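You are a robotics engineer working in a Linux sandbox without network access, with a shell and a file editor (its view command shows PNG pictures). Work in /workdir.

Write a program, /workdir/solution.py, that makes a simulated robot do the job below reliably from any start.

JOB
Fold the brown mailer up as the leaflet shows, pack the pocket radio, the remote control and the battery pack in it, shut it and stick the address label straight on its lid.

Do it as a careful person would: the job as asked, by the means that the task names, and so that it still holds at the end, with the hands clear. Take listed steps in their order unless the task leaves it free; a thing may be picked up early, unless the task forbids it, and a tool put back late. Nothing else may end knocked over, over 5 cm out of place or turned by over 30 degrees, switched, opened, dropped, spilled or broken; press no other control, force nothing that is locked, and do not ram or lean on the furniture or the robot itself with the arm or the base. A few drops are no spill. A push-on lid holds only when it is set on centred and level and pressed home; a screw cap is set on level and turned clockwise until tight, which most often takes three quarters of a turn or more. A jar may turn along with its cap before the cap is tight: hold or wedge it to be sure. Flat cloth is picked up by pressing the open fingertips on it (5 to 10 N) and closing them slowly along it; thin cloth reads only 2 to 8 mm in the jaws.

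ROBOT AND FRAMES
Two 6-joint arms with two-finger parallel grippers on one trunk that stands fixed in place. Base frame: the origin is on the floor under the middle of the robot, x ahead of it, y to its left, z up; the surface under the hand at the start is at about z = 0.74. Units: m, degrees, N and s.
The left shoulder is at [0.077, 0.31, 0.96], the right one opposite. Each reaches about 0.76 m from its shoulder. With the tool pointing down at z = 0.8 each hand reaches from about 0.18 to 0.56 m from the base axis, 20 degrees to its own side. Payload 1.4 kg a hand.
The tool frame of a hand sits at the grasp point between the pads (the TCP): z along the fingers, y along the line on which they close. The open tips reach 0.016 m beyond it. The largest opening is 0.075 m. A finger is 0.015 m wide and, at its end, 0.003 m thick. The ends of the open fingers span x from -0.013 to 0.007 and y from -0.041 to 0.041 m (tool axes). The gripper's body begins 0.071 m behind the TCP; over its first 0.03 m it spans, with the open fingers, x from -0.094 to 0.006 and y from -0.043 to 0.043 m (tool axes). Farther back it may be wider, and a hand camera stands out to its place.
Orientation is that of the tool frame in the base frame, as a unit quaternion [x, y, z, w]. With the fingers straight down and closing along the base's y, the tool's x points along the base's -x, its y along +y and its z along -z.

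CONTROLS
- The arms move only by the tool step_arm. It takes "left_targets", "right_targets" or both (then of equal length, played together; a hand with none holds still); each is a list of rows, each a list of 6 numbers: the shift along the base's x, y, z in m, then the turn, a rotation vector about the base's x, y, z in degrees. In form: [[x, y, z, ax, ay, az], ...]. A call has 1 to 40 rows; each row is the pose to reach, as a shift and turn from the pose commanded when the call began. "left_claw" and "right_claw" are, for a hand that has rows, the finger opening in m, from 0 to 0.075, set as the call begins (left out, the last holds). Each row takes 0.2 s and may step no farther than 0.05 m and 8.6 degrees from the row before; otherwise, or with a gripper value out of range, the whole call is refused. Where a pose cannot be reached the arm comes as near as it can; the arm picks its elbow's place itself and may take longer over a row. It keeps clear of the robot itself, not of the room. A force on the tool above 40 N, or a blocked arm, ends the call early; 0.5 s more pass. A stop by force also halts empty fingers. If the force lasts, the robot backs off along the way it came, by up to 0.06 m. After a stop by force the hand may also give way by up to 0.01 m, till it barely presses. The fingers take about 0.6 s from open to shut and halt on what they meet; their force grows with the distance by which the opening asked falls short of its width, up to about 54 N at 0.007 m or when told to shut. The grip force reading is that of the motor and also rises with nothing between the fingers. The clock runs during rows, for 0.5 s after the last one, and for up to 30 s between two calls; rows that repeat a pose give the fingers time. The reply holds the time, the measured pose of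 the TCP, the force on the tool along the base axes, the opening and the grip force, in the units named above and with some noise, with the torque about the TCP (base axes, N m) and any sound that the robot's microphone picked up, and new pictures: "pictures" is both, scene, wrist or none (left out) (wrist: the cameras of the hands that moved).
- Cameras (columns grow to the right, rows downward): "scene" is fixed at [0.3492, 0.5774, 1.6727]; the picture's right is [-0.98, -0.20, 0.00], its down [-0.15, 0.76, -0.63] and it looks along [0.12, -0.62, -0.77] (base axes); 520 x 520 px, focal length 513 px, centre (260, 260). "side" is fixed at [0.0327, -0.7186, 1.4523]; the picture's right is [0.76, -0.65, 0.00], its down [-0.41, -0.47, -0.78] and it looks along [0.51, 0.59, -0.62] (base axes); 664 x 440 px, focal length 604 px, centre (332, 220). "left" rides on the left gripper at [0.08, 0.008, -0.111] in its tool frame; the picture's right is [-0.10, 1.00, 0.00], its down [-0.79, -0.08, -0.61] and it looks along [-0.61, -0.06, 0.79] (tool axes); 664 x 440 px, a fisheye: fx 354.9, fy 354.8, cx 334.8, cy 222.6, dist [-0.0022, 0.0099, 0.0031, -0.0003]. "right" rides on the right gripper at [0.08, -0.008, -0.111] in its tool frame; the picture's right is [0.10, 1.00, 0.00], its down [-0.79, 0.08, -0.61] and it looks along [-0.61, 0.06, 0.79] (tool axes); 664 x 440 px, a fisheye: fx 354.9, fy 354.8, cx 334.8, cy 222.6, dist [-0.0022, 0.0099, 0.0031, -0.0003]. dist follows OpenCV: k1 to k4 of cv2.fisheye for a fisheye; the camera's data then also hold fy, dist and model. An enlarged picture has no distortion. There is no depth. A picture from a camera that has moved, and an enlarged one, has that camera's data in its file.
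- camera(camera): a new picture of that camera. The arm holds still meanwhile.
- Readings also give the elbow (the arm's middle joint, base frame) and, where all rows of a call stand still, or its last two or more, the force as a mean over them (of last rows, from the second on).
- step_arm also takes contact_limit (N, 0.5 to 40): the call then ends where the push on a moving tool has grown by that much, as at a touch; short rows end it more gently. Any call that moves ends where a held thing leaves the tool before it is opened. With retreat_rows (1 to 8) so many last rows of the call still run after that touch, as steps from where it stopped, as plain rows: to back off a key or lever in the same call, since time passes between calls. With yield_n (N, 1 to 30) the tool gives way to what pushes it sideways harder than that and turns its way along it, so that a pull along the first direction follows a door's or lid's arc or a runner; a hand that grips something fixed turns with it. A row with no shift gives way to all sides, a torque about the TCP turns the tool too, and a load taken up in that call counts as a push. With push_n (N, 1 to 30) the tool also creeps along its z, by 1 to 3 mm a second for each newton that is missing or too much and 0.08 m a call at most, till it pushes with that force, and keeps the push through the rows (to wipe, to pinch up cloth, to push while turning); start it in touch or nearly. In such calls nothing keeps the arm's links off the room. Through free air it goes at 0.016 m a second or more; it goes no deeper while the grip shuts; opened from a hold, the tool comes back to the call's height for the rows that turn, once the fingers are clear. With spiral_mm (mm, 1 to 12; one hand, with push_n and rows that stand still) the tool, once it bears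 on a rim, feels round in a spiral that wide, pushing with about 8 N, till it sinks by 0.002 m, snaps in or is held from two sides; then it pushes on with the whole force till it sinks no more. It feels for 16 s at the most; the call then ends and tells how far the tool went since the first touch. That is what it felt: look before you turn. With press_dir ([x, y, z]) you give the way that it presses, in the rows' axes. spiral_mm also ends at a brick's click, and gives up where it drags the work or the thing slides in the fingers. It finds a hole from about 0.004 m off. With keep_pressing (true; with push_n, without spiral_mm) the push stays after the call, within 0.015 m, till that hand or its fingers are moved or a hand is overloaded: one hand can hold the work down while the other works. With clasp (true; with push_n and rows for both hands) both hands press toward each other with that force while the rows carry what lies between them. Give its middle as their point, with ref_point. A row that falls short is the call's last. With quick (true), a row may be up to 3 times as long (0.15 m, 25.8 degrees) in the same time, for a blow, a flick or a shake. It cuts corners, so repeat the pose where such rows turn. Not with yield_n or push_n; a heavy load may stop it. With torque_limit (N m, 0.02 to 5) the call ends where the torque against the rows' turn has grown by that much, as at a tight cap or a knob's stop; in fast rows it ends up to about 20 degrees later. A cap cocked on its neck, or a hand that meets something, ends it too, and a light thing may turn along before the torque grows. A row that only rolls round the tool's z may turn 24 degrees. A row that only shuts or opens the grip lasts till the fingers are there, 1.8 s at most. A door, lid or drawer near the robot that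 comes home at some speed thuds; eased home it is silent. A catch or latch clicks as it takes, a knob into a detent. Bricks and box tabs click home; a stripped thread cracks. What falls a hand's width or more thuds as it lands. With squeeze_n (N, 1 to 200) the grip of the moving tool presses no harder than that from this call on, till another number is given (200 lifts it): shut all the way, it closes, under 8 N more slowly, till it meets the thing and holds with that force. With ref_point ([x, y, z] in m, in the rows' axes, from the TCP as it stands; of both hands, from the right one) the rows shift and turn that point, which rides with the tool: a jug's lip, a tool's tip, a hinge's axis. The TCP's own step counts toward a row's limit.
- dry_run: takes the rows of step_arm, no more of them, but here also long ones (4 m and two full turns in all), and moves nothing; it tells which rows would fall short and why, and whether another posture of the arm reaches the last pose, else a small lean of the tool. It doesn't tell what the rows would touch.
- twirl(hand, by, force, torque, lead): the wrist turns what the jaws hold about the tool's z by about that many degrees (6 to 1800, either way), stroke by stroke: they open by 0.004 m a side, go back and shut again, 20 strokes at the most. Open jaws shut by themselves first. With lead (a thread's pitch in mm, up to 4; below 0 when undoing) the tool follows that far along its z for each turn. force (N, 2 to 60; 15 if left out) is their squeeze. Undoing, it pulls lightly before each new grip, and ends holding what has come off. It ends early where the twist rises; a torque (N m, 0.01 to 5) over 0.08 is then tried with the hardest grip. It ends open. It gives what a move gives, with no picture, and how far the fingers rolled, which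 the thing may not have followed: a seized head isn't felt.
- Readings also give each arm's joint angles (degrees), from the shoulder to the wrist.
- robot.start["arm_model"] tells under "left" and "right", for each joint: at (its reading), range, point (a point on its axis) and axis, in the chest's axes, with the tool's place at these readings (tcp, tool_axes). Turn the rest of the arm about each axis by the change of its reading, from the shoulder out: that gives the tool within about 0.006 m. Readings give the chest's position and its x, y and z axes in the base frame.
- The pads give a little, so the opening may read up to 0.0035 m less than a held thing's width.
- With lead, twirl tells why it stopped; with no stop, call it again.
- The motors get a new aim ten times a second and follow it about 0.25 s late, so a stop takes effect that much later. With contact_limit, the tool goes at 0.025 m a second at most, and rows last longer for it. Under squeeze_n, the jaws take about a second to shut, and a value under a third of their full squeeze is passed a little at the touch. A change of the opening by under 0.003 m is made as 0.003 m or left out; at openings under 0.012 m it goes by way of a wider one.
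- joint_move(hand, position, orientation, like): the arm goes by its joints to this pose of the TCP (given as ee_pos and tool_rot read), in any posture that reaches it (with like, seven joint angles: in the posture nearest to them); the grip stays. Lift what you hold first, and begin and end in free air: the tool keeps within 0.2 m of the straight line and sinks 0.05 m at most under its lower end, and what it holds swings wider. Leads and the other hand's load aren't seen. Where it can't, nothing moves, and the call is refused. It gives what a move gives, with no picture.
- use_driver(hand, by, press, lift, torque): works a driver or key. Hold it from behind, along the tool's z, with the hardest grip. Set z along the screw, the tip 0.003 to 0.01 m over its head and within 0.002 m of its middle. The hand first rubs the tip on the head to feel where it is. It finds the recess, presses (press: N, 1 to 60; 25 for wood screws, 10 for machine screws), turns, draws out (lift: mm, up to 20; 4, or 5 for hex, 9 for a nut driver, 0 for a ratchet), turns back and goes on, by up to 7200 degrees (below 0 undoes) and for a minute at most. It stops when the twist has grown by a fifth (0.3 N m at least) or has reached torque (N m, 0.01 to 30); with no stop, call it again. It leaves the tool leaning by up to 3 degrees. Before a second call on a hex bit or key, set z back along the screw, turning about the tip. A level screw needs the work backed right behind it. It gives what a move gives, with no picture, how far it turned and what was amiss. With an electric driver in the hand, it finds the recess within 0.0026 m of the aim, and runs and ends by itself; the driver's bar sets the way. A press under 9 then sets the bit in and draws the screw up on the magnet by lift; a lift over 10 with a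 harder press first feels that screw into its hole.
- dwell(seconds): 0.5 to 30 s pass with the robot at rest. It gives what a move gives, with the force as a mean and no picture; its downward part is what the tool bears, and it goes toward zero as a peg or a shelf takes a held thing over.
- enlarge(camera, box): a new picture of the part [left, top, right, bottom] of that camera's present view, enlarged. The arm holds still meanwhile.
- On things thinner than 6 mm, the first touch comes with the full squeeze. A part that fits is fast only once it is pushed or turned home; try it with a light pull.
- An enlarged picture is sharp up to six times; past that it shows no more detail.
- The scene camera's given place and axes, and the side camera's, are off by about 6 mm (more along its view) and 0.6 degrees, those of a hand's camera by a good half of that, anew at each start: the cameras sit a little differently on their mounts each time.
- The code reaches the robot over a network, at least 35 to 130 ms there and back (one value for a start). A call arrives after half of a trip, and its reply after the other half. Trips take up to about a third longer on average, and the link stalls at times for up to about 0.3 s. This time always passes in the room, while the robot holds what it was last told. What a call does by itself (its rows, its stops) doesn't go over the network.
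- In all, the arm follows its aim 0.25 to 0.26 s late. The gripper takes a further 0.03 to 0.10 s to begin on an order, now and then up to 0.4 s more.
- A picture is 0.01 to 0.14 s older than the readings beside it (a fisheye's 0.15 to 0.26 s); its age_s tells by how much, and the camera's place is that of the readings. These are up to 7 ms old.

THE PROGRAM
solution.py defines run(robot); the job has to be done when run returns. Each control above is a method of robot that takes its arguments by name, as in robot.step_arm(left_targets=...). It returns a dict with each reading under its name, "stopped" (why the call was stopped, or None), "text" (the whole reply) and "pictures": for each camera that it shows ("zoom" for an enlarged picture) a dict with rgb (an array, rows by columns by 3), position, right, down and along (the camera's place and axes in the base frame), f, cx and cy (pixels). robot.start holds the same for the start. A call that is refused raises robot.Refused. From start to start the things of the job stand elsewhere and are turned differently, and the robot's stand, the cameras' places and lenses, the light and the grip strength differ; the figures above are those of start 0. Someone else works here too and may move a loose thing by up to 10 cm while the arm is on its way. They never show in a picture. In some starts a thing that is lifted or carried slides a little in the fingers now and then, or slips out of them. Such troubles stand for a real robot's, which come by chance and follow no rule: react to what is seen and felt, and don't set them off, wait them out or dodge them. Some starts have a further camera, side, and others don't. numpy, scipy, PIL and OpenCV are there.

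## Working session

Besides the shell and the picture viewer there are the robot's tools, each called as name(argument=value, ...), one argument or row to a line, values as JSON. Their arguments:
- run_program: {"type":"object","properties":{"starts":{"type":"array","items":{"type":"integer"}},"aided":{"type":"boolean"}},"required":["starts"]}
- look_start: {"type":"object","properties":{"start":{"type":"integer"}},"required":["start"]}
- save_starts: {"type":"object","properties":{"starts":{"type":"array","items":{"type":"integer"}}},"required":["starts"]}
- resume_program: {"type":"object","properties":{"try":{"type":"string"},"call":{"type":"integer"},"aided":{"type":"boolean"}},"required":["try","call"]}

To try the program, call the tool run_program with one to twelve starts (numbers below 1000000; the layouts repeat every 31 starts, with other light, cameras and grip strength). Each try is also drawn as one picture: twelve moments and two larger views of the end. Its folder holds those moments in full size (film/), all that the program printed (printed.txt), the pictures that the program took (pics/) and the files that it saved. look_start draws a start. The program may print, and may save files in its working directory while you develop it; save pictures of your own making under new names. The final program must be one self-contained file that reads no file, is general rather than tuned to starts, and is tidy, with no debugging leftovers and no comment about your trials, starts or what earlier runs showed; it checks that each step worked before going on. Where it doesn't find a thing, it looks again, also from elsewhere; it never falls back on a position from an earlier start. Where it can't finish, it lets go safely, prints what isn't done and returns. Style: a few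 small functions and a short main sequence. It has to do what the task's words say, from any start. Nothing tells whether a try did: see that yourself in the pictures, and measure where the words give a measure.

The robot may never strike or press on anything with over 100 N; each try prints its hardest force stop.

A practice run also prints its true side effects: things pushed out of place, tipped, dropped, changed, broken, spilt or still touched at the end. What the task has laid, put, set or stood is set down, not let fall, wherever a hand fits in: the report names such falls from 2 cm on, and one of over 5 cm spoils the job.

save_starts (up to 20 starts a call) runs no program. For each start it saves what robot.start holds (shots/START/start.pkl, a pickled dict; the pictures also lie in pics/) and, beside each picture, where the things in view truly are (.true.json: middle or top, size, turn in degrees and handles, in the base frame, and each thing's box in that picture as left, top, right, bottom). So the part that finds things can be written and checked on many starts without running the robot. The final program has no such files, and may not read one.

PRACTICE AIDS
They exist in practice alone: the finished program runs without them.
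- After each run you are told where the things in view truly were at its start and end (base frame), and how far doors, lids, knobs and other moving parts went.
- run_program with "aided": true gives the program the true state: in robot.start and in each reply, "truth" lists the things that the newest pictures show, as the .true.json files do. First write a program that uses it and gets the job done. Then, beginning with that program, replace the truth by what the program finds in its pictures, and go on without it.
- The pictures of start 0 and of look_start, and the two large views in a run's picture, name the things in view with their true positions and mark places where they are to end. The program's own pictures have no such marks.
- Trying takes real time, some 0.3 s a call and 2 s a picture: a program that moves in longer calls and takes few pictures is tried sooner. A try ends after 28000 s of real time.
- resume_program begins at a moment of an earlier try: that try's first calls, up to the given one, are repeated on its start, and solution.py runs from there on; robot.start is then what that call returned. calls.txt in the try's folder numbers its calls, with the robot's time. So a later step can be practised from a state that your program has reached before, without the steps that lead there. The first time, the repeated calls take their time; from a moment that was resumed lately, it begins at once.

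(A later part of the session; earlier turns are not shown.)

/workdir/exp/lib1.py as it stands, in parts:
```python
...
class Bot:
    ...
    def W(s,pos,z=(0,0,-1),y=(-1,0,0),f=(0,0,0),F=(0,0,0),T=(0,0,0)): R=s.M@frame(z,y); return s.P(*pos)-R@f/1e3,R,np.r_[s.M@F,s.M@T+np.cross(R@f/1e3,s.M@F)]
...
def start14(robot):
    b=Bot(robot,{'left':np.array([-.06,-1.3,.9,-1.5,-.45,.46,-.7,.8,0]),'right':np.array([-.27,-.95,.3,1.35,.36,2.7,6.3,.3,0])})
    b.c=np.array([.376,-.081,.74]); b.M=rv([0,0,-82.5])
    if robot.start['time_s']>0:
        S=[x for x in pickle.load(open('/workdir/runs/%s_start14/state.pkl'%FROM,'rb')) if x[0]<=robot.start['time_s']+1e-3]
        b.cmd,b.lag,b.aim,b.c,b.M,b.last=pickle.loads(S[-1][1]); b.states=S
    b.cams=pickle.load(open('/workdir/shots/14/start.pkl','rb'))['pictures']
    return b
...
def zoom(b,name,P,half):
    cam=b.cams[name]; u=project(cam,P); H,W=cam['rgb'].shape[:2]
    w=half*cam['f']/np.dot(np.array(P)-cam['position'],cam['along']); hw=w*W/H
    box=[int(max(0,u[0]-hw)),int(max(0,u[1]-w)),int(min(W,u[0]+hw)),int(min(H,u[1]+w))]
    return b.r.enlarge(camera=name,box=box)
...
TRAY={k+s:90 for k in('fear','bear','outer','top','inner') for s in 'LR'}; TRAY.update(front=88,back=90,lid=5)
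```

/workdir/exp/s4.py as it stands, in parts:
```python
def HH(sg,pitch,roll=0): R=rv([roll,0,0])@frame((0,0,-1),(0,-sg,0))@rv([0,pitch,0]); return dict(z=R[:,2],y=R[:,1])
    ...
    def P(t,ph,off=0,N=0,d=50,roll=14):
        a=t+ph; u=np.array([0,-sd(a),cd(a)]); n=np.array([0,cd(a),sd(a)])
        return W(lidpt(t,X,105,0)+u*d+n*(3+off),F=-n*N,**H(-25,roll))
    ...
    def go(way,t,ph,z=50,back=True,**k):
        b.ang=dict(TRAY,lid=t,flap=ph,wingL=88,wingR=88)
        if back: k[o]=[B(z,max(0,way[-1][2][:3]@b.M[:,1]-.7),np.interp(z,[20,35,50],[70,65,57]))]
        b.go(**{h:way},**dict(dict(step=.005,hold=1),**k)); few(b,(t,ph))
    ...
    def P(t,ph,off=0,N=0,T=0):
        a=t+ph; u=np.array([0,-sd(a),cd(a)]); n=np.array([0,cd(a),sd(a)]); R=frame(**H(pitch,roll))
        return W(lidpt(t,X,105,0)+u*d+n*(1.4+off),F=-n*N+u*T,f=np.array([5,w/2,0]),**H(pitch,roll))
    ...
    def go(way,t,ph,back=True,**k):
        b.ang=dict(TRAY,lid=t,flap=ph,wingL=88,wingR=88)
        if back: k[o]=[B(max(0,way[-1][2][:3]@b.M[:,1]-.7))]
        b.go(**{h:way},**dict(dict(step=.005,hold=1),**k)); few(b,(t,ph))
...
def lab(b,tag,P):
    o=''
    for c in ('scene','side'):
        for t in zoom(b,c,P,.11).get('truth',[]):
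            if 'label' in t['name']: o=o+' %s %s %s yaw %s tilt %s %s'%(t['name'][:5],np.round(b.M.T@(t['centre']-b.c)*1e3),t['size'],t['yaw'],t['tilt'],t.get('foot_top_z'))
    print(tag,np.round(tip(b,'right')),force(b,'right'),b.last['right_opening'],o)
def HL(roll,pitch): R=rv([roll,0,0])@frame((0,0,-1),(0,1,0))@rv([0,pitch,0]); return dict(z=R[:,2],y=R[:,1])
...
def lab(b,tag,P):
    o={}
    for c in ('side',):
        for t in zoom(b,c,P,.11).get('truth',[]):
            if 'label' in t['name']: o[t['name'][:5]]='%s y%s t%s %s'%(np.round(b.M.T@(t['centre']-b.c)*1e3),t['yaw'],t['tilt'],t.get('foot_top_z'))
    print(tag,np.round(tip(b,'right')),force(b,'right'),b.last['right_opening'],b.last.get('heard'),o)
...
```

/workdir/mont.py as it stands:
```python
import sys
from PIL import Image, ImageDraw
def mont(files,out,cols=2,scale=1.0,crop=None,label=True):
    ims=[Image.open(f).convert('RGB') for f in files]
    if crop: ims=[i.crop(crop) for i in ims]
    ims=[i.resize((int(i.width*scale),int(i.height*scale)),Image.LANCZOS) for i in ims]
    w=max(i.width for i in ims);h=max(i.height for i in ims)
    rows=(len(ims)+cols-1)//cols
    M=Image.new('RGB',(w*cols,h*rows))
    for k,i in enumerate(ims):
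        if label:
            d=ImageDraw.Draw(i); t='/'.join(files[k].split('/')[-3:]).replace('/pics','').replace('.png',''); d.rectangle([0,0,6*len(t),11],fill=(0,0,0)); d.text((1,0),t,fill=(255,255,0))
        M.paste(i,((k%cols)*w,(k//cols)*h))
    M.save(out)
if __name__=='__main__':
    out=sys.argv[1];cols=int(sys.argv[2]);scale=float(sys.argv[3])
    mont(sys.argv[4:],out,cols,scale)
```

View /workdir/v/a.png

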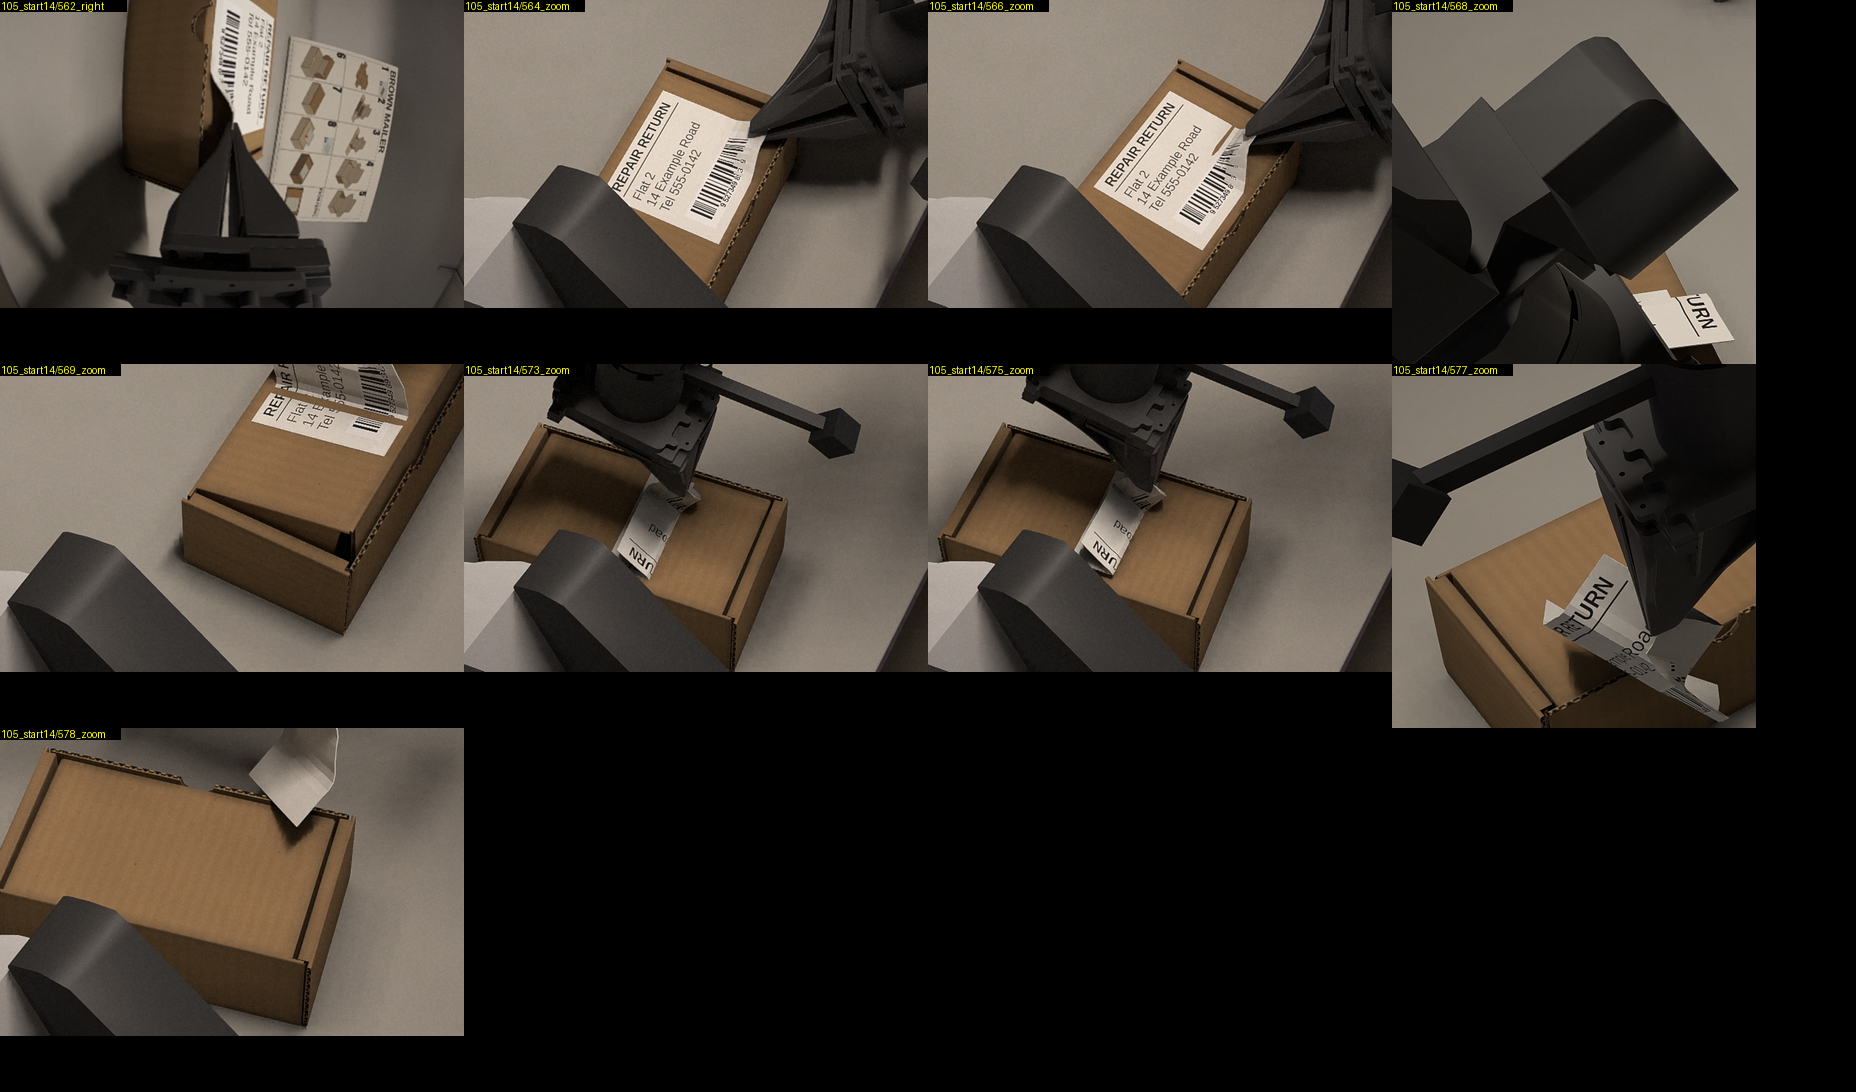

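```bash
cd /workdir; cat > exp/e48.py <<'EOF'
FROM='104'
def full(b):
    for c in ('scene','side'):
        for t in zoom(b,c,b.P(20,0,70),.09).get('truth',[]):
            if 'address' in t['name']: print({k:v for k,v in t.items() if k!='box'})
def run(robot):
    b=start14(robot); b.c=np.array([.402,-.008,.74]); W=b.W; H=HL(60,20)
    b.ang=dict(TRAY,lid=90,flap=88,wingL=88,wingR=88)
    L=lambda X,Y,z,F=0:W((X,Y,z),F=(0,0,-F),z=(.55,.0,-1),y=(0,-1,0) if 0 else (-1,0,0))
    L=lambda X,Y,z,F=0:W((X,Y,z),F=(0,0,-F),**HH(-1,-35,-5))
    b.go(left=[L(-100,20,130),L(30,15,100),L(30,15,78)],left_claw=0); b.go(left=[L(30,15,69),L(30,15,69,10)],step=.004,hold=3); lab(b,'press',b.P(20,0,70))
    b.go(right=[W((62,-32,79),**H)],right_claw=.008,hold=5); lab(b,'open',b.P(20,0,70))
    for y in (-40,-48,-56,-64):
        b.go(right=[W((62,y,79),**H)],step=.004,hold=2); lab(b,y,b.P(20,0,70))
    b.go(right=[W((75,-65,110),**HL(45,20)),W((150,-40,150),**HL(25,20))],hold=2); full(b)
    b.go(left=[L(30,15,69),L(30,15,100),L(-100,20,130)],step=.01); full(b)
EOF
./mk e48 489
```

```text
run 788 n=9 lfing:lid=2@0
run 793 n=21 lfing:lid=2@0
dry ok 19 calls
```

resume_program(
  try="runs/104_start14",
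  call=489,
  aided=true,
)

```text
start 14: the program ran to its end; ended at 613 s after 19 calls; force stops 0; side effects: none; picture: runs/106_start14/film.png
truly, at the start (base frame, m): brown mailer middle [0.376, -0.081, 0.741], turned -82.0 degrees; pocket radio middle [0.334, 0.216, 0.748], turned -82.0 degrees; brown mailer inside top [0.38, -0.08, 0.743], turned -82.0 degrees; remote control middle [0.462, 0.275, 0.748], turned -116.0 degrees; battery pack middle [0.545, 0.192, 0.748], turned -96.0 degrees; address label middle [0.449, -0.428, 0.815], turned -71.0 degrees; brown mailer front wall middle [0.289, -0.093, 0.741], turned to 0.0 degrees (shut 90.0, open 0.0); brown mailer right front ear middle [0.306, -0.21, 0.741], turned to -0.0 degrees (shut 90.0, open 0.0); brown mailer right outer wall middle [0.393, -0.212, 0.741], turned to -0.0 degrees (shut 90.0, open 0.0); brown mailer left front ear middle [0.274, 0.025, 0.741], turned to -0.0 degrees (shut 90.0, open 0.0); brown mailer right wall top middle [0.398, -0.249, 0.741], turned to 0.0 degrees (shut 90.0, open 0.0); brown mailer back wall middle [0.463, -0.069, 0.741], turned to -0.0 degrees (shut 90.0, open 0.0); brown mailer left outer wall middle [0.358, 0.05, 0.741], turned to -0.0 degrees (shut 90.0, open 0.0); brown mailer right back ear middle [0.477, -0.187, 0.741], turned to 0.0 degrees (shut 90.0, open 0.0); brown mailer right inner wall middle [0.403, -0.286, 0.741], turned to 0.0 degrees (shut 90.0, open 0.0); brown mailer left wall top middle [0.353, 0.087, 0.741], turned to 0.0 degrees (shut 90.0, open 0.0)
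truly, at the end (base frame, m): battery pack middle [0.566, 0.188, 0.748], turned -98.0 degrees; address label middle [0.402, -0.027, 0.809], turned -87.0 degrees; brown mailer left wall top middle [0.397, 0.087, 0.809], turned to 92.1 degrees (shut 90.0, open 0.0); brown mailer left lid wing middle [0.399, 0.08, 0.782], turned to 89.1 degrees (shut 90.0, open 0.0); brown mailer left outer wall middle [0.397, 0.091, 0.776], turned to 89.6 degrees (shut 90.0, open 0.0); brown mailer left inner wall middle [0.397, 0.084, 0.776], turned to 87.3 degrees (shut 90.0, open 0.0); brown mailer left front ear middle [0.366, 0.086, 0.774], turned to 89.5 degrees (shut 90.0, open 0.0); brown mailer right wall top middle [0.407, -0.103, 0.81], turned to 85.4 degrees (shut 90.0, open 0.0); brown mailer lid middle [0.402, -0.008, 0.807], turned to 91.5 degrees (shut 90.0, open 0.0); brown mailer right front ear middle [0.377, -0.104, 0.774], turned to 89.5 degrees (shut 90.0, open 0.0); brown mailer right outer wall middle [0.407, -0.106, 0.776], turned to 89.6 degrees (shut 90.0, open 0.0); brown mailer right lid wing middle [0.408, -0.095, 0.782], turned to 89.1 degrees (shut 90.0, open 0.0); brown mailer right inner wall middle [0.407, -0.099, 0.777], turned to 94.0 degrees (shut 90.0, open 0.0); brown mailer back wall middle [0.455, -0.005, 0.776], turned to 91.0 degrees (shut 90.0, open 0.0); brown mailer tuck flap middle [0.351, -0.01, 0.774], turned to 88.1 degrees (shut 90.0, open 0.0); brown mailer front wall middle [0.348, -0.011, 0.775], turned to 89.3 degrees (shut 90.0, open 0.0)
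truly, parts that move: brown mailer front wall turns from 90 (shut) to 0 (open) degrees: 0 at the start, 0 to 89.3 on the way, 89.3 at the end; brown mailer right front ear turns from 90 (shut) to 0 (open) degrees: -0 at the start, -0 to 89.5 on the way, 89.5 at the end; brown mailer right outer wall turns from 90 (shut) to 0 (open) degrees: -0 at the start, -0 to 89.6 on the way, 89.6 at the end; brown mailer left front ear turns from 90 (shut) to 0 (open) degrees: -0 at the start, -0 to 89.5 on the way, 89.5 at the end; brown mailer right wall top turns from 90 (shut) to 0 (open) degrees: 0 at the start, 0 to 85.4 on the way, 85.4 at the end; brown mailer back wall turns from 90 (shut) to 0 (open) degrees: -0 at the start, -0 to 91.1 on the way, 91 at the end; brown mailer left outer wall turns from 90 (shut) to 0 (open) degrees: -0 at the start, -0 to 89.6 on the way, 89.6 at the end; brown mailer right back ear turns from 90 (shut) to 0 (open) degrees: 0 at the start, 0 to 0 on the way, 0 at the end
press [ 60. -32.  79.] [-0. -0. -1.] 0.0 click, click {'addre': '[19. -1. 75.] y-87.0 t3 [0.807, 0.823]'}
open [ 61. -31.  81.] [-0. -0. -0.] 0.0081 click, click {'addre': '[19. -1. 74.] y-87.0 t3 [0.807, 0.821]'}
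-40 [ 62. -42.  81.] [-2.  2. -2.] 0.0081 click, click {'addre': '[19. -1. 71.] y-87.0 t3 [0.807, 0.816]'}
-48 [ 63. -50.  78.] [-1.  1. -2.] 0.0081 click, click {'addre': '[19. -1. 69.] y-87.0 t3 [0.807, 0.811]'}
-56 [ 63. -59.  76.] [-1.  1. -1.] 0.0081 click, click {'addre': '[19. -1. 69.] y-87.0 t3 [0.807, 0.811]'}
-64 [ 63. -68.  75.] [-1.  0.  0.] 0.0081 click, click {'addre': '[19. -1. 69.] y-87.0 t3 [0.807, 0.811]'}
{'name': 'address label', 'centre': [0.402, -0.027, 0.809], 'size': [0.1, 0.091, 0.0], 'yaw': -87.0, 'tilt': 3, 'foot_top_z': [0.807, 0.811]}
{'name': 'address label', 'centre': [0.402, -0.027, 0.809], 'size': [0.1, 0.091, 0.0], 'yaw': -87.0, 'tilt': 3, 'foot_top_z': [0.807, 0.811]}
{'name': 'address label', 'centre': [0.402, -0.027, 0.809], 'size': [0.1, 0.091, 0.0], 'yaw': -87.0, 'tilt': 3, 'foot_top_z': [0.807, 0.811]}
{'name': 'address label', 'centre': [0.402, -0.027, 0.809], 'size': [0.1, 0.091, 0.0], 'yaw': -87.0, 'tilt': 3, 'foot_top_z': [0.807, 0.811]}
```

```bash
cd /workdir; python3 mont.py v/a.png 3 0.8 $(ls runs/106_start14/pics/*.png | sed -n '2p;4p;5p;9p;10p;11p')
```

```text
(no output)
```

View /workdir/v/a.png

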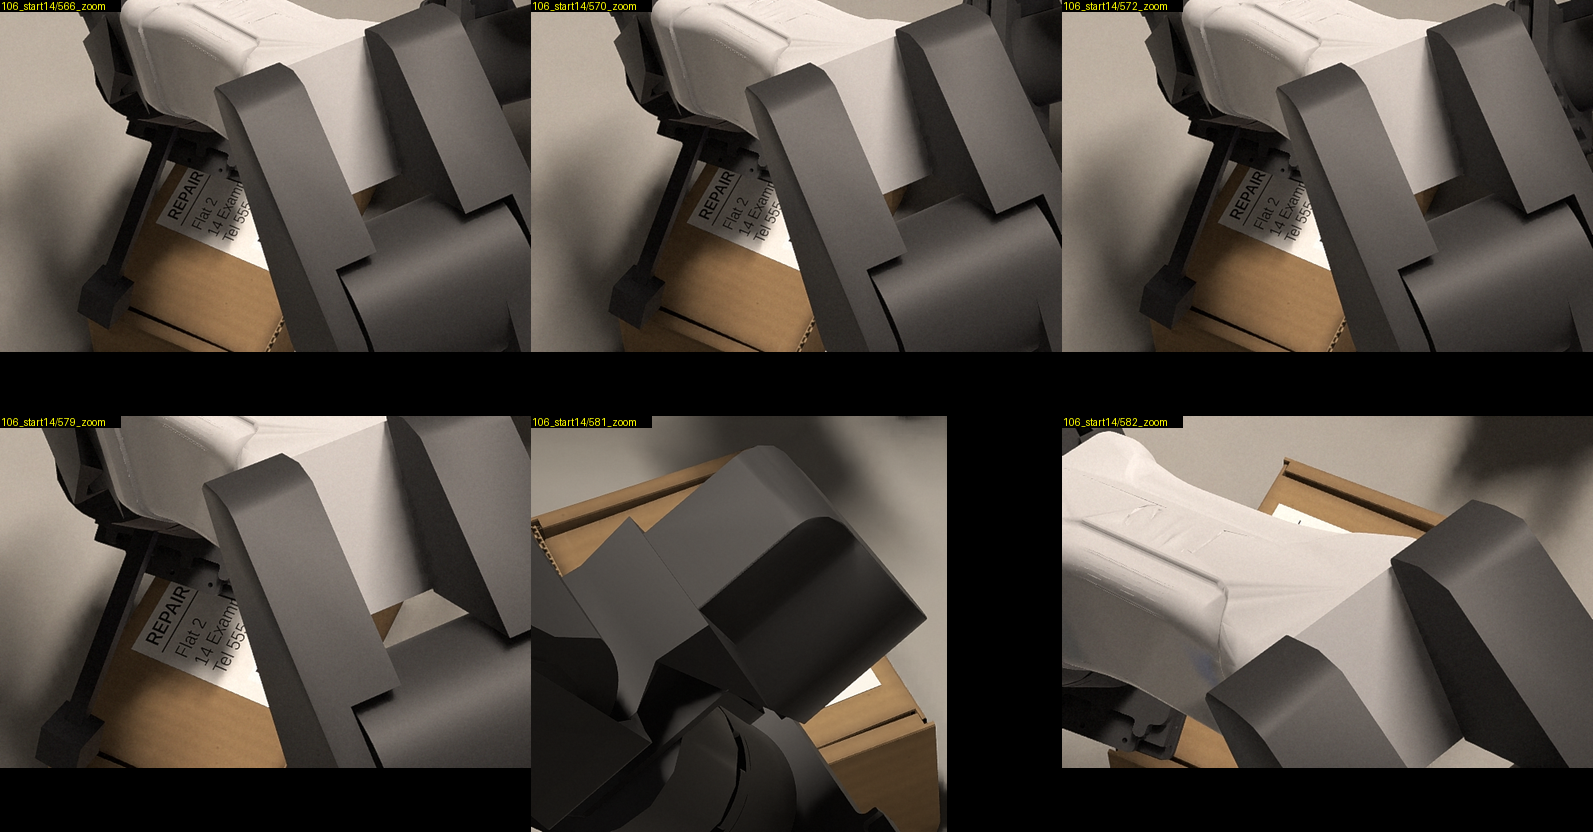

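```bash
cd /workdir; cat exp/s1.py; for e in e19 e25 e26; do echo "#### $e"; cat exp/$e.py; done
```

```text
def drag(b,c,yaw):
    W=b.W; HL=dict(z=tilt(20,50)); HR=dict(z=tilt(20,130))
    b.go(left=[W((-120,0,120),**HL)],right=[W((120,0,120),**HR)],left_claw=0,right_claw=0)
    b.go(left=[W((-120,0,15),**HL)],right=[W((120,0,15),**HR)])
    b.go(left=[W((-120,0,2),**HL),W((-120,0,2),F=(0,0,-6),**HL)],right=[W((120,0,2),**HR),W((120,0,2),F=(0,0,-6),**HR)],step=.005)
    b.c=np.array([*c,.74]); b.M=rv([0,0,yaw])
    b.go(left=[W((-120,0,2),F=(0,0,-6),**HL)],right=[W((120,0,2),F=(0,0,-6),**HR)],step=.006,hold=1); b.show('left'); b.show('right')
    b.go(left=[W((-120,0,2),**HL),W((-120,0,100),**HL)],right=[W((120,0,2),**HR),W((120,0,100),**HR)])
    b.locate()
def press(b,h,pos,N=20,**H):
    x,y,z=pos
    b.go(**{h:[b.W((x,y,110),**H),b.W((x,y,z+12),**H)],h+'_claw':0})
    b.go(**{h:[b.W(pos,**H),b.W(pos,F=(0,0,-N),**H)]},step=.005)
def ori(roll,pitch,y):
    """box-frame axes: start straight down with closing axis y, pitch about y's line, then lean along it"""
    R=frame((0,0,-1),y); R=R@rv([roll,0,0])@rv([0,pitch,0]); return dict(z=R[:,2],y=R[:,1])
def peek(b,h,tag='',box=(230,150,430,300),f=(0,0,0)):
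    r=b.r.enlarge(camera=h,box=list(box)); o=''
    for t in r.get('truth',[]):
        if 'now' in t and abs(t['now'])>.6: o+=' %s=%.0f'%(''.join(w[:1] if w in('left','right') else w[:2] for w in t['name'].split()[2:]),t['now'])
    p,R=b.pose(h); print(tag,'tip',np.round(b.M.T@((p-b.c)*1e3+R@f),1),'rot',np.round(Rot.from_matrix(b.M.T@R@b.aim[h][1].T@b.M).as_rotvec(degrees=True),1),'F',np.round(b.M.T@b.last[h+'_ft_force']),o)

def tip(b,h,f=(0,0,0)):
    p,R=b.pose(h); return b.M.T@((p-b.c)*1e3+R@f)
def angles(b,cam,box=(130,50,530,350)):
    r=b.r.enlarge(camera=cam,box=list(box))
    return ' '.join('%s=%.0f'%(''.join(w[:1] if w in('left','right') else w[:2] for w in t['name'].split()[2:]),t['now']) for t in r.get('truth',[]) if 'now' in t and abs(t['now'])>.6)
def hold(b,h,xy,N=12,**H):
    x,y=xy
    b.go(**{h:[b.W((x,y,110),**H),b.W((x,y,18),**H)],h+'_claw':0})
    b.go(**{h:[b.W((x,y,1),**H)]},step=.005); z=tip(b,h)[2]
    b.go(**{h:[b.W((x,y,z),F=(0,0,-N),**H)]}); print('hold',np.round(tip(b,h),1),np.round(b.M.T@b.last[h+'_ft_force']))
def pinch_roll(b,h,hinge,out,L,pitch,sy,N=20,sq=14,top=36,gap=3,share=.5,see=True):
    W=b.W; out=np.array([*out,0.]); ax=np.cross(out,[0,0,1]); f=np.array([0,-sy*37.5,0])
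    def H(t,f=f): R=rv(ax*t)@frame((0,0,-1),out*sy)@rv([0,pitch,0]); return dict(z=R[:,2],y=R[:,1],f=f)
    p=np.array([*hinge,0.])+out*(L+gap-75); up=np.array([0,0,1.]); T=-ax*N*share*.075
    b.go(**{h:[W(p+up*50,**H(-2)),W(p+up*16,**H(-2))],h+'_claw':.075})
    b.go(**{h:[W(p+up*2,**H(-2))]},step=.005); z=tip(b,h,f)[2]; p=p+up*z
    b.go(**{h:[W(p,F=(0,0,-N),T=T,**H(-2))]}); o=[round(tip(b,h,f)[2],1),round(tip(b,h,-f)[2],1)]
    r=b.go(**{h:[W(p,F=(0,0,-N),T=T,**H(-2,f*.95))]*2,h+'_claw':(L-14)/1e3},squeeze_n=sq,hold=3); op=r[h+'_opening']*1e3; g=f*op/75; o+=[op]
    p=tip(b,h,g); t0=-2
    for t in sorted({10,top}):
        r=b.go(**{h:[W(p,F=(0,0,-N),T=ax*0,**H(t0,g))]*(t0<0)+[W(p,F=(0,0,-N),T=ax*.2,**H(u,g)) for u in np.linspace(t0,t,int(abs(t-t0)/2)+1)]},step=.004); t0=t
        ok=r[h+'_opening']*1e3>L-10; o+=[t,r[h+'_opening']*1e3,angles(b,h,(180,120,480,330)) if see else '']
        if not ok: break
    b.go(**{h:[W(p,**H(t,g))],h+'_claw':.075},hold=2)
    b.go(**{h:[W(p+up*25+out*10,**H(t,g)),W(p+up*60+out*10,**H(t/3,g))]}); print((pitch,N,sq,share),*o); return ok
def regrip(b,h,hinge,out,pitch,sy,th,top,N=18,sq=12):
    """wall rests at th; inner finger on the base, roll again"""
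    W=b.W; out=np.array([*out,0.]); ax=np.cross(out,[0,0,1]); f=np.array([0,-sy*37.5,0]); up=np.array([0,0,1.])
    def H(t,f=f): R=rv(ax*t)@frame((0,0,-1),out*sy)@rv([0,pitch,0]); return dict(z=R[:,2],y=R[:,1],f=f)
    p=np.array([*hinge,0.])-out*(75-67.5*cd(th)-7)
    b.go(**{h:[W(p+up*70,**H(2)),W(p+up*16,**H(2))],h+'_claw':.075})
    b.go(**{h:[W(p+up*2,**H(2))]},step=.005); p=p+up*tip(b,h,f)[2]
    b.go(**{h:[W(p,F=(0,0,-N),**H(2))]})
    r=b.go(**{h:[W(p,F=(0,0,-N),**H(2,f*.9))]*2,h+'_claw':.05},squeeze_n=sq,hold=3); op=r[h+'_opening']*1e3; g=f*op/75; print('regrip',op,angles(b,h))
    p=tip(b,h,g)
    r=b.go(**{h:[W(p,F=(0,0,-N),T=ax*.25,**H(u,g)) for u in np.linspace(2,top,int(top/3)+1)]},step=.006); print('  ',r[h+'_opening'],angles(b,h))
    b.go(**{h:[W(p,**H(top,g))],h+'_claw':.075},hold=2)
    b.go(**{h:[W(p+up*30+out*5,**H(top/2,g)),W(p+up*70,**H(0,g))]}); print('  rest',angles(b,h))
def rise(b,h,hinge,out,L,pitch,sy,th,end=84,u=6,sq=25,N=4):
    """wall rests at th: outer pad on its edge, close while following the arc"""
    W=b.W; out=np.array([*out,0.]); ax=np.cross(out,[0,0,1]); up=np.array([0,0,1.]); c=np.array([*hinge,1.3])
    R=rv(-ax*u)@frame((0,0,-1),out*sy)@rv([0,pitch,0]); back=rv(-ax*u)@up; inw=rv(-ax*u)@-out
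    low=2+6*abs(sd(pitch)); ov=L*sd(th)+1.3-low
    w=lambda t:max(3,ov/np.tan(np.radians(t+u))+3)
    P=lambda t,g,w_:W(c+L*(out*cd(t)+up*sd(t))-back*ov+inw*(w_/2-g),z=R[:,2],y=R[:,1],F=(0,0,-N*(t>th)))
    w0=min(75,w(th)+12); p,Q,F=P(th,5,w0)
    b.go(**{h:[(p+[0,0,.06],Q,F),(p+[0,0,.015],Q,F)],h+'_claw':w0/1e3}); b.go(**{h:[(p,Q,F)]},step=.005); print('rise',round(ov),round(w0),np.round(tip(b,h,(0,sy*w0/2,0))),angles(b,h))
    r=b.go(**{h:[P(th,0,w(th))],h+'_claw':0},squeeze_n=sq,hold=3); print('  ',r[h+'_opening'],np.round(tip(b,h)),angles(b,h))
    for T in np.array_split(np.arange(th+4,end+1,4),4):
        r=b.go(**{h:[P(t,0,w(t)) for t in T]},step=.006); print('  ',T[-1],r[h+'_opening'],np.round(tip(b,h)),np.round(b.M.T@r[h+'_ft_force']),angles(b,h))
    return R
def overbend(b,h,hinge,out,pitch,sy,th,top,r=18,u=10,N=6):
    W=b.W; out=np.array([*out,0.]); ax=np.cross(out,[0,0,1]); up=np.array([0,0,1.]); c=np.array([*hinge,1.3])
    def P(t,r=r,F=0,T=0,d=0): R=rv(ax*(t-90))@frame((0,0,-1),out*sy)@rv([0,pitch,0]); return W(c+r*(out*cd(t)+up*sd(t))+out*d,z=R[:,2],y=R[:,1],F=(0,0,-F),T=ax*T)
    t0=90-u; d=67.5*sd(t0-th)/2
    b.go(**{h:[P(t0,75,d=d),P(t0,d=d)],h+'_claw':.07},step=.015)
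    r_=b.go(**{h:[P(t0,d=d/2),P(t0),P(t0,F=N)],h+'_claw':0},squeeze_n=60,hold=3); print('over',r_[h+'_opening'],np.round(tip(b,h)),angles(b,h))
    r_=b.go(**{h:[P(t,F=N,T=.3) for t in np.linspace(t0,top,12)]}); print('  ',r_[h+'_opening'],np.round(tip(b,h)),angles(b,h))
    b.go(**{h:[P(t) for t in np.linspace(top,top-36,7)]}); b.go(**{h:[P(top-36)],h+'_claw':.04},hold=2); b.go(**{h:[P(top-36,90)]},step=.015); print('  rest',angles(b,h))
#### e19
FROM='044'
def run(robot):
    b=start14(robot); W=b.W; b.locate(); h='right'; o='left'; X=60
    w=Wall(b,h,(X,-54),(0,-1),67.5,-30,1)
    t=tip(b,h); X=t[0]; r=t[2]/sd(75); ex=0; Y=54
    al=lambda be:np.interp(be,[0,10,50,90,145],[82,86,102,106,114])
    def P(be,k=1,dn=None):
        hp=np.array([X,Y,1.3])+106*w.d(be); Ft=np.interp(be,[0,50,90,145],[1,3,5.5,6.5])+ex; Fa=np.interp(be,[5,20,50,145],[0,6,9,9])
        F=k*(-Fa*w.d(be)-Ft*w.n(be)) if dn is None else np.array([0,0,-dn*k])
        return W(hp+r*w.d(al(be)),F=F,T=np.cross(-r*w.d(al(be))/1e3,F),**w.H(al(be)-90))
    def beta():
        p,R=b.pose(h); z=b.M.T@R[:,2]; a=np.degrees(np.arctan2(-z[2],z[1])); q=tip(b,h)-r*w.d(a)-[0,Y,1.3]
        return np.degrees(np.arctan2(q[2],-q[1])),np.hypot(q[1],q[2]),a
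    b.go(right=[P(6,0)],step=.01)
    b.M=rv([0,0,-97]); b.c=np.array([.375,-.075,.74])-b.M[:,1]*.054; b.go(right=[P(6,0)],step=.01,hold=1)
    hold(b,o,(-50,155),18,z=tilt(42,8),y=(0,1,0)); y0=tip(b,o)[1]; t0=6
    for be in (20,35,50,65,80,95,105,112):
        b.go(right=[P(x) for x in np.linspace(t0,be,4)[1:]]); t0=be; Y=54+tip(b,o)[1]-y0; m,rad,a=beta(); ex=np.clip(ex+.4*(be-m),-4,8); print(be,round(m),round(ex,1),end='; ')
    b.go(right=[P(112)],hold=15); allang(b,'top'); ex=0
    b.go(right=[P(be,max(0,(be-50)/70)) for be in range(105,44,-5)]); unhold(b,o,.05)
    b.go(left=[W((-150,140,110),z=tilt(42,8),y=(0,1,0)),W((-220,40,130),z=tilt(42,8),y=(0,1,0))]); b.c+=[.04,0,0]
    b.go(right=[P(be,0) for be in range(40,-1,-5)]); b.M=rv([0,0,-92]); b.c=np.array([.385,-.075,.74]); b.go(right=[W(w.c+r*w.d(80),F=(0,0,-5),**w.H(-10))],step=.01,hold=1); allang(b,'back'); b.locate()
    w=Wall(b,h,(tip(b,h)[0],-54),(0,-1),67.5,-30,1)
    hold(b,o,(-55,28),18,z=tilt(42,0),y=(0,1,0))
    w.push(80,pitch=-35); allang(b); b.locate(); print(b.c,b.M[:2,0])
#### e25
FROM='056'
def run(robot):
    b=start14(robot); W=b.W; h='right'; p,Q,F=b.aim[h]
    for k in (5,10,14,18,22):
        r=b.go(right=[(p,Q,F+[0,0,-k,0,0,0])],hold=4); print(k,np.round(tip(b,h,(0,17,0))),np.round(r['right_ft_force']),angles(b,h))
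        if r['right_ft_force'][2]>33 or r['stopped']: break
    b.go(right=[b.aim[h]],hold=12); print(angles(b,h))
    w=Wall(b,h,(63,-54),(0,-1),67.5,-35,1); f=(0,17,0)
    b.go(right=[W(w.c+52*w.d(t)+w.n(t)*(1.3+max(0,15*sd(90-t))),f=f,F=-w.n(t)*max(0,t-88)/7,**w.H(0)) for t in np.linspace(165,76,16)]); b.go(right=[W(w.c+52*w.d(76)+UP*50,f=f,**w.H(0))]); allang(b)
#### e26
FROM='065'
def run(robot):
    b=start14(robot); W=b.W; b.locate()
    grab_front(b,'right',X=50,th=86,to=83,r=30); unhold(b,'left',.09); G=holder(b,'right',50)
    b.go(left=[W((-220,40,140),z=tilt(40,10),y=(0,1,0)),W((-220,40,140),z=tilt(45,10),y=(-1,0,0))]); b.go(right=[G(83,0)])
    b.M=rv([0,0,-90]); b.c=np.array([.385,-.075,.74]); b.go(right=[G(83,0)],step=.01); b.go(right=[G(83,10)],hold=1); b.locate(); print(b.c,tip(b,'right')); G=holder(b,'right',tip(b,'right')[0])
    back_ear(b,'left',49,z=32)
    b.go(left=[W((-150,-20,140),z=tilt(35,20),y=(-1,0,0))])
    ear_push(b,'left',-1,83,-45,156)
    b.go(left=[W((-200,-20,130),z=tilt(35,20),y=(-1,0,0))]); b.locate(); G=holder(b,'right',tip(b,'right')[0])
    outer_up(b,'left',G); allang(b); b.locate()
    b.go(right=[holder(b,'right',tip(b,'right')[0])(86,0)]); letgo(b,'right'); b.go(right=[W((200,-20,150),z=tilt(30,180),y=(0,-1,0))],left=[W((-150,-40,190),z=tilt(30,0),y=(0,1,0))]); b.locate(); allang(b)
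    grab_front(b,'left',X=40,th=86,to=83,r=30); G=holder(b,'left',-40); b.go(left=[G(83,0)])
    b.M=rv([0,0,-88]); b.c=np.array([.385,.02,.74]); b.go(left=[G(83,0)],step=.015); b.go(left=[G(83,10)],hold=1); b.locate(); print(b.c,tip(b,'left')); G=holder(b,'left',tip(b,'left')[0])
    b.go(right=[W((220,40,140),z=tilt(45,170),y=(-1,0,0))])
    back_ear(b,'right',47,z=32,top=150)
    b.go(right=[W((150,-20,140),z=tilt(35,160),y=(-1,0,0))])
    ear_push(b,'right',-1,83,-45,150)
    b.go(right=[W((200,-20,130),z=tilt(35,160),y=(-1,0,0))]); b.locate(); G=holder(b,'left',tip(b,'left')[0])
    outer_up(b,'right',G); b.go(left=[G(87,10)]); allang(b); b.locate()
```

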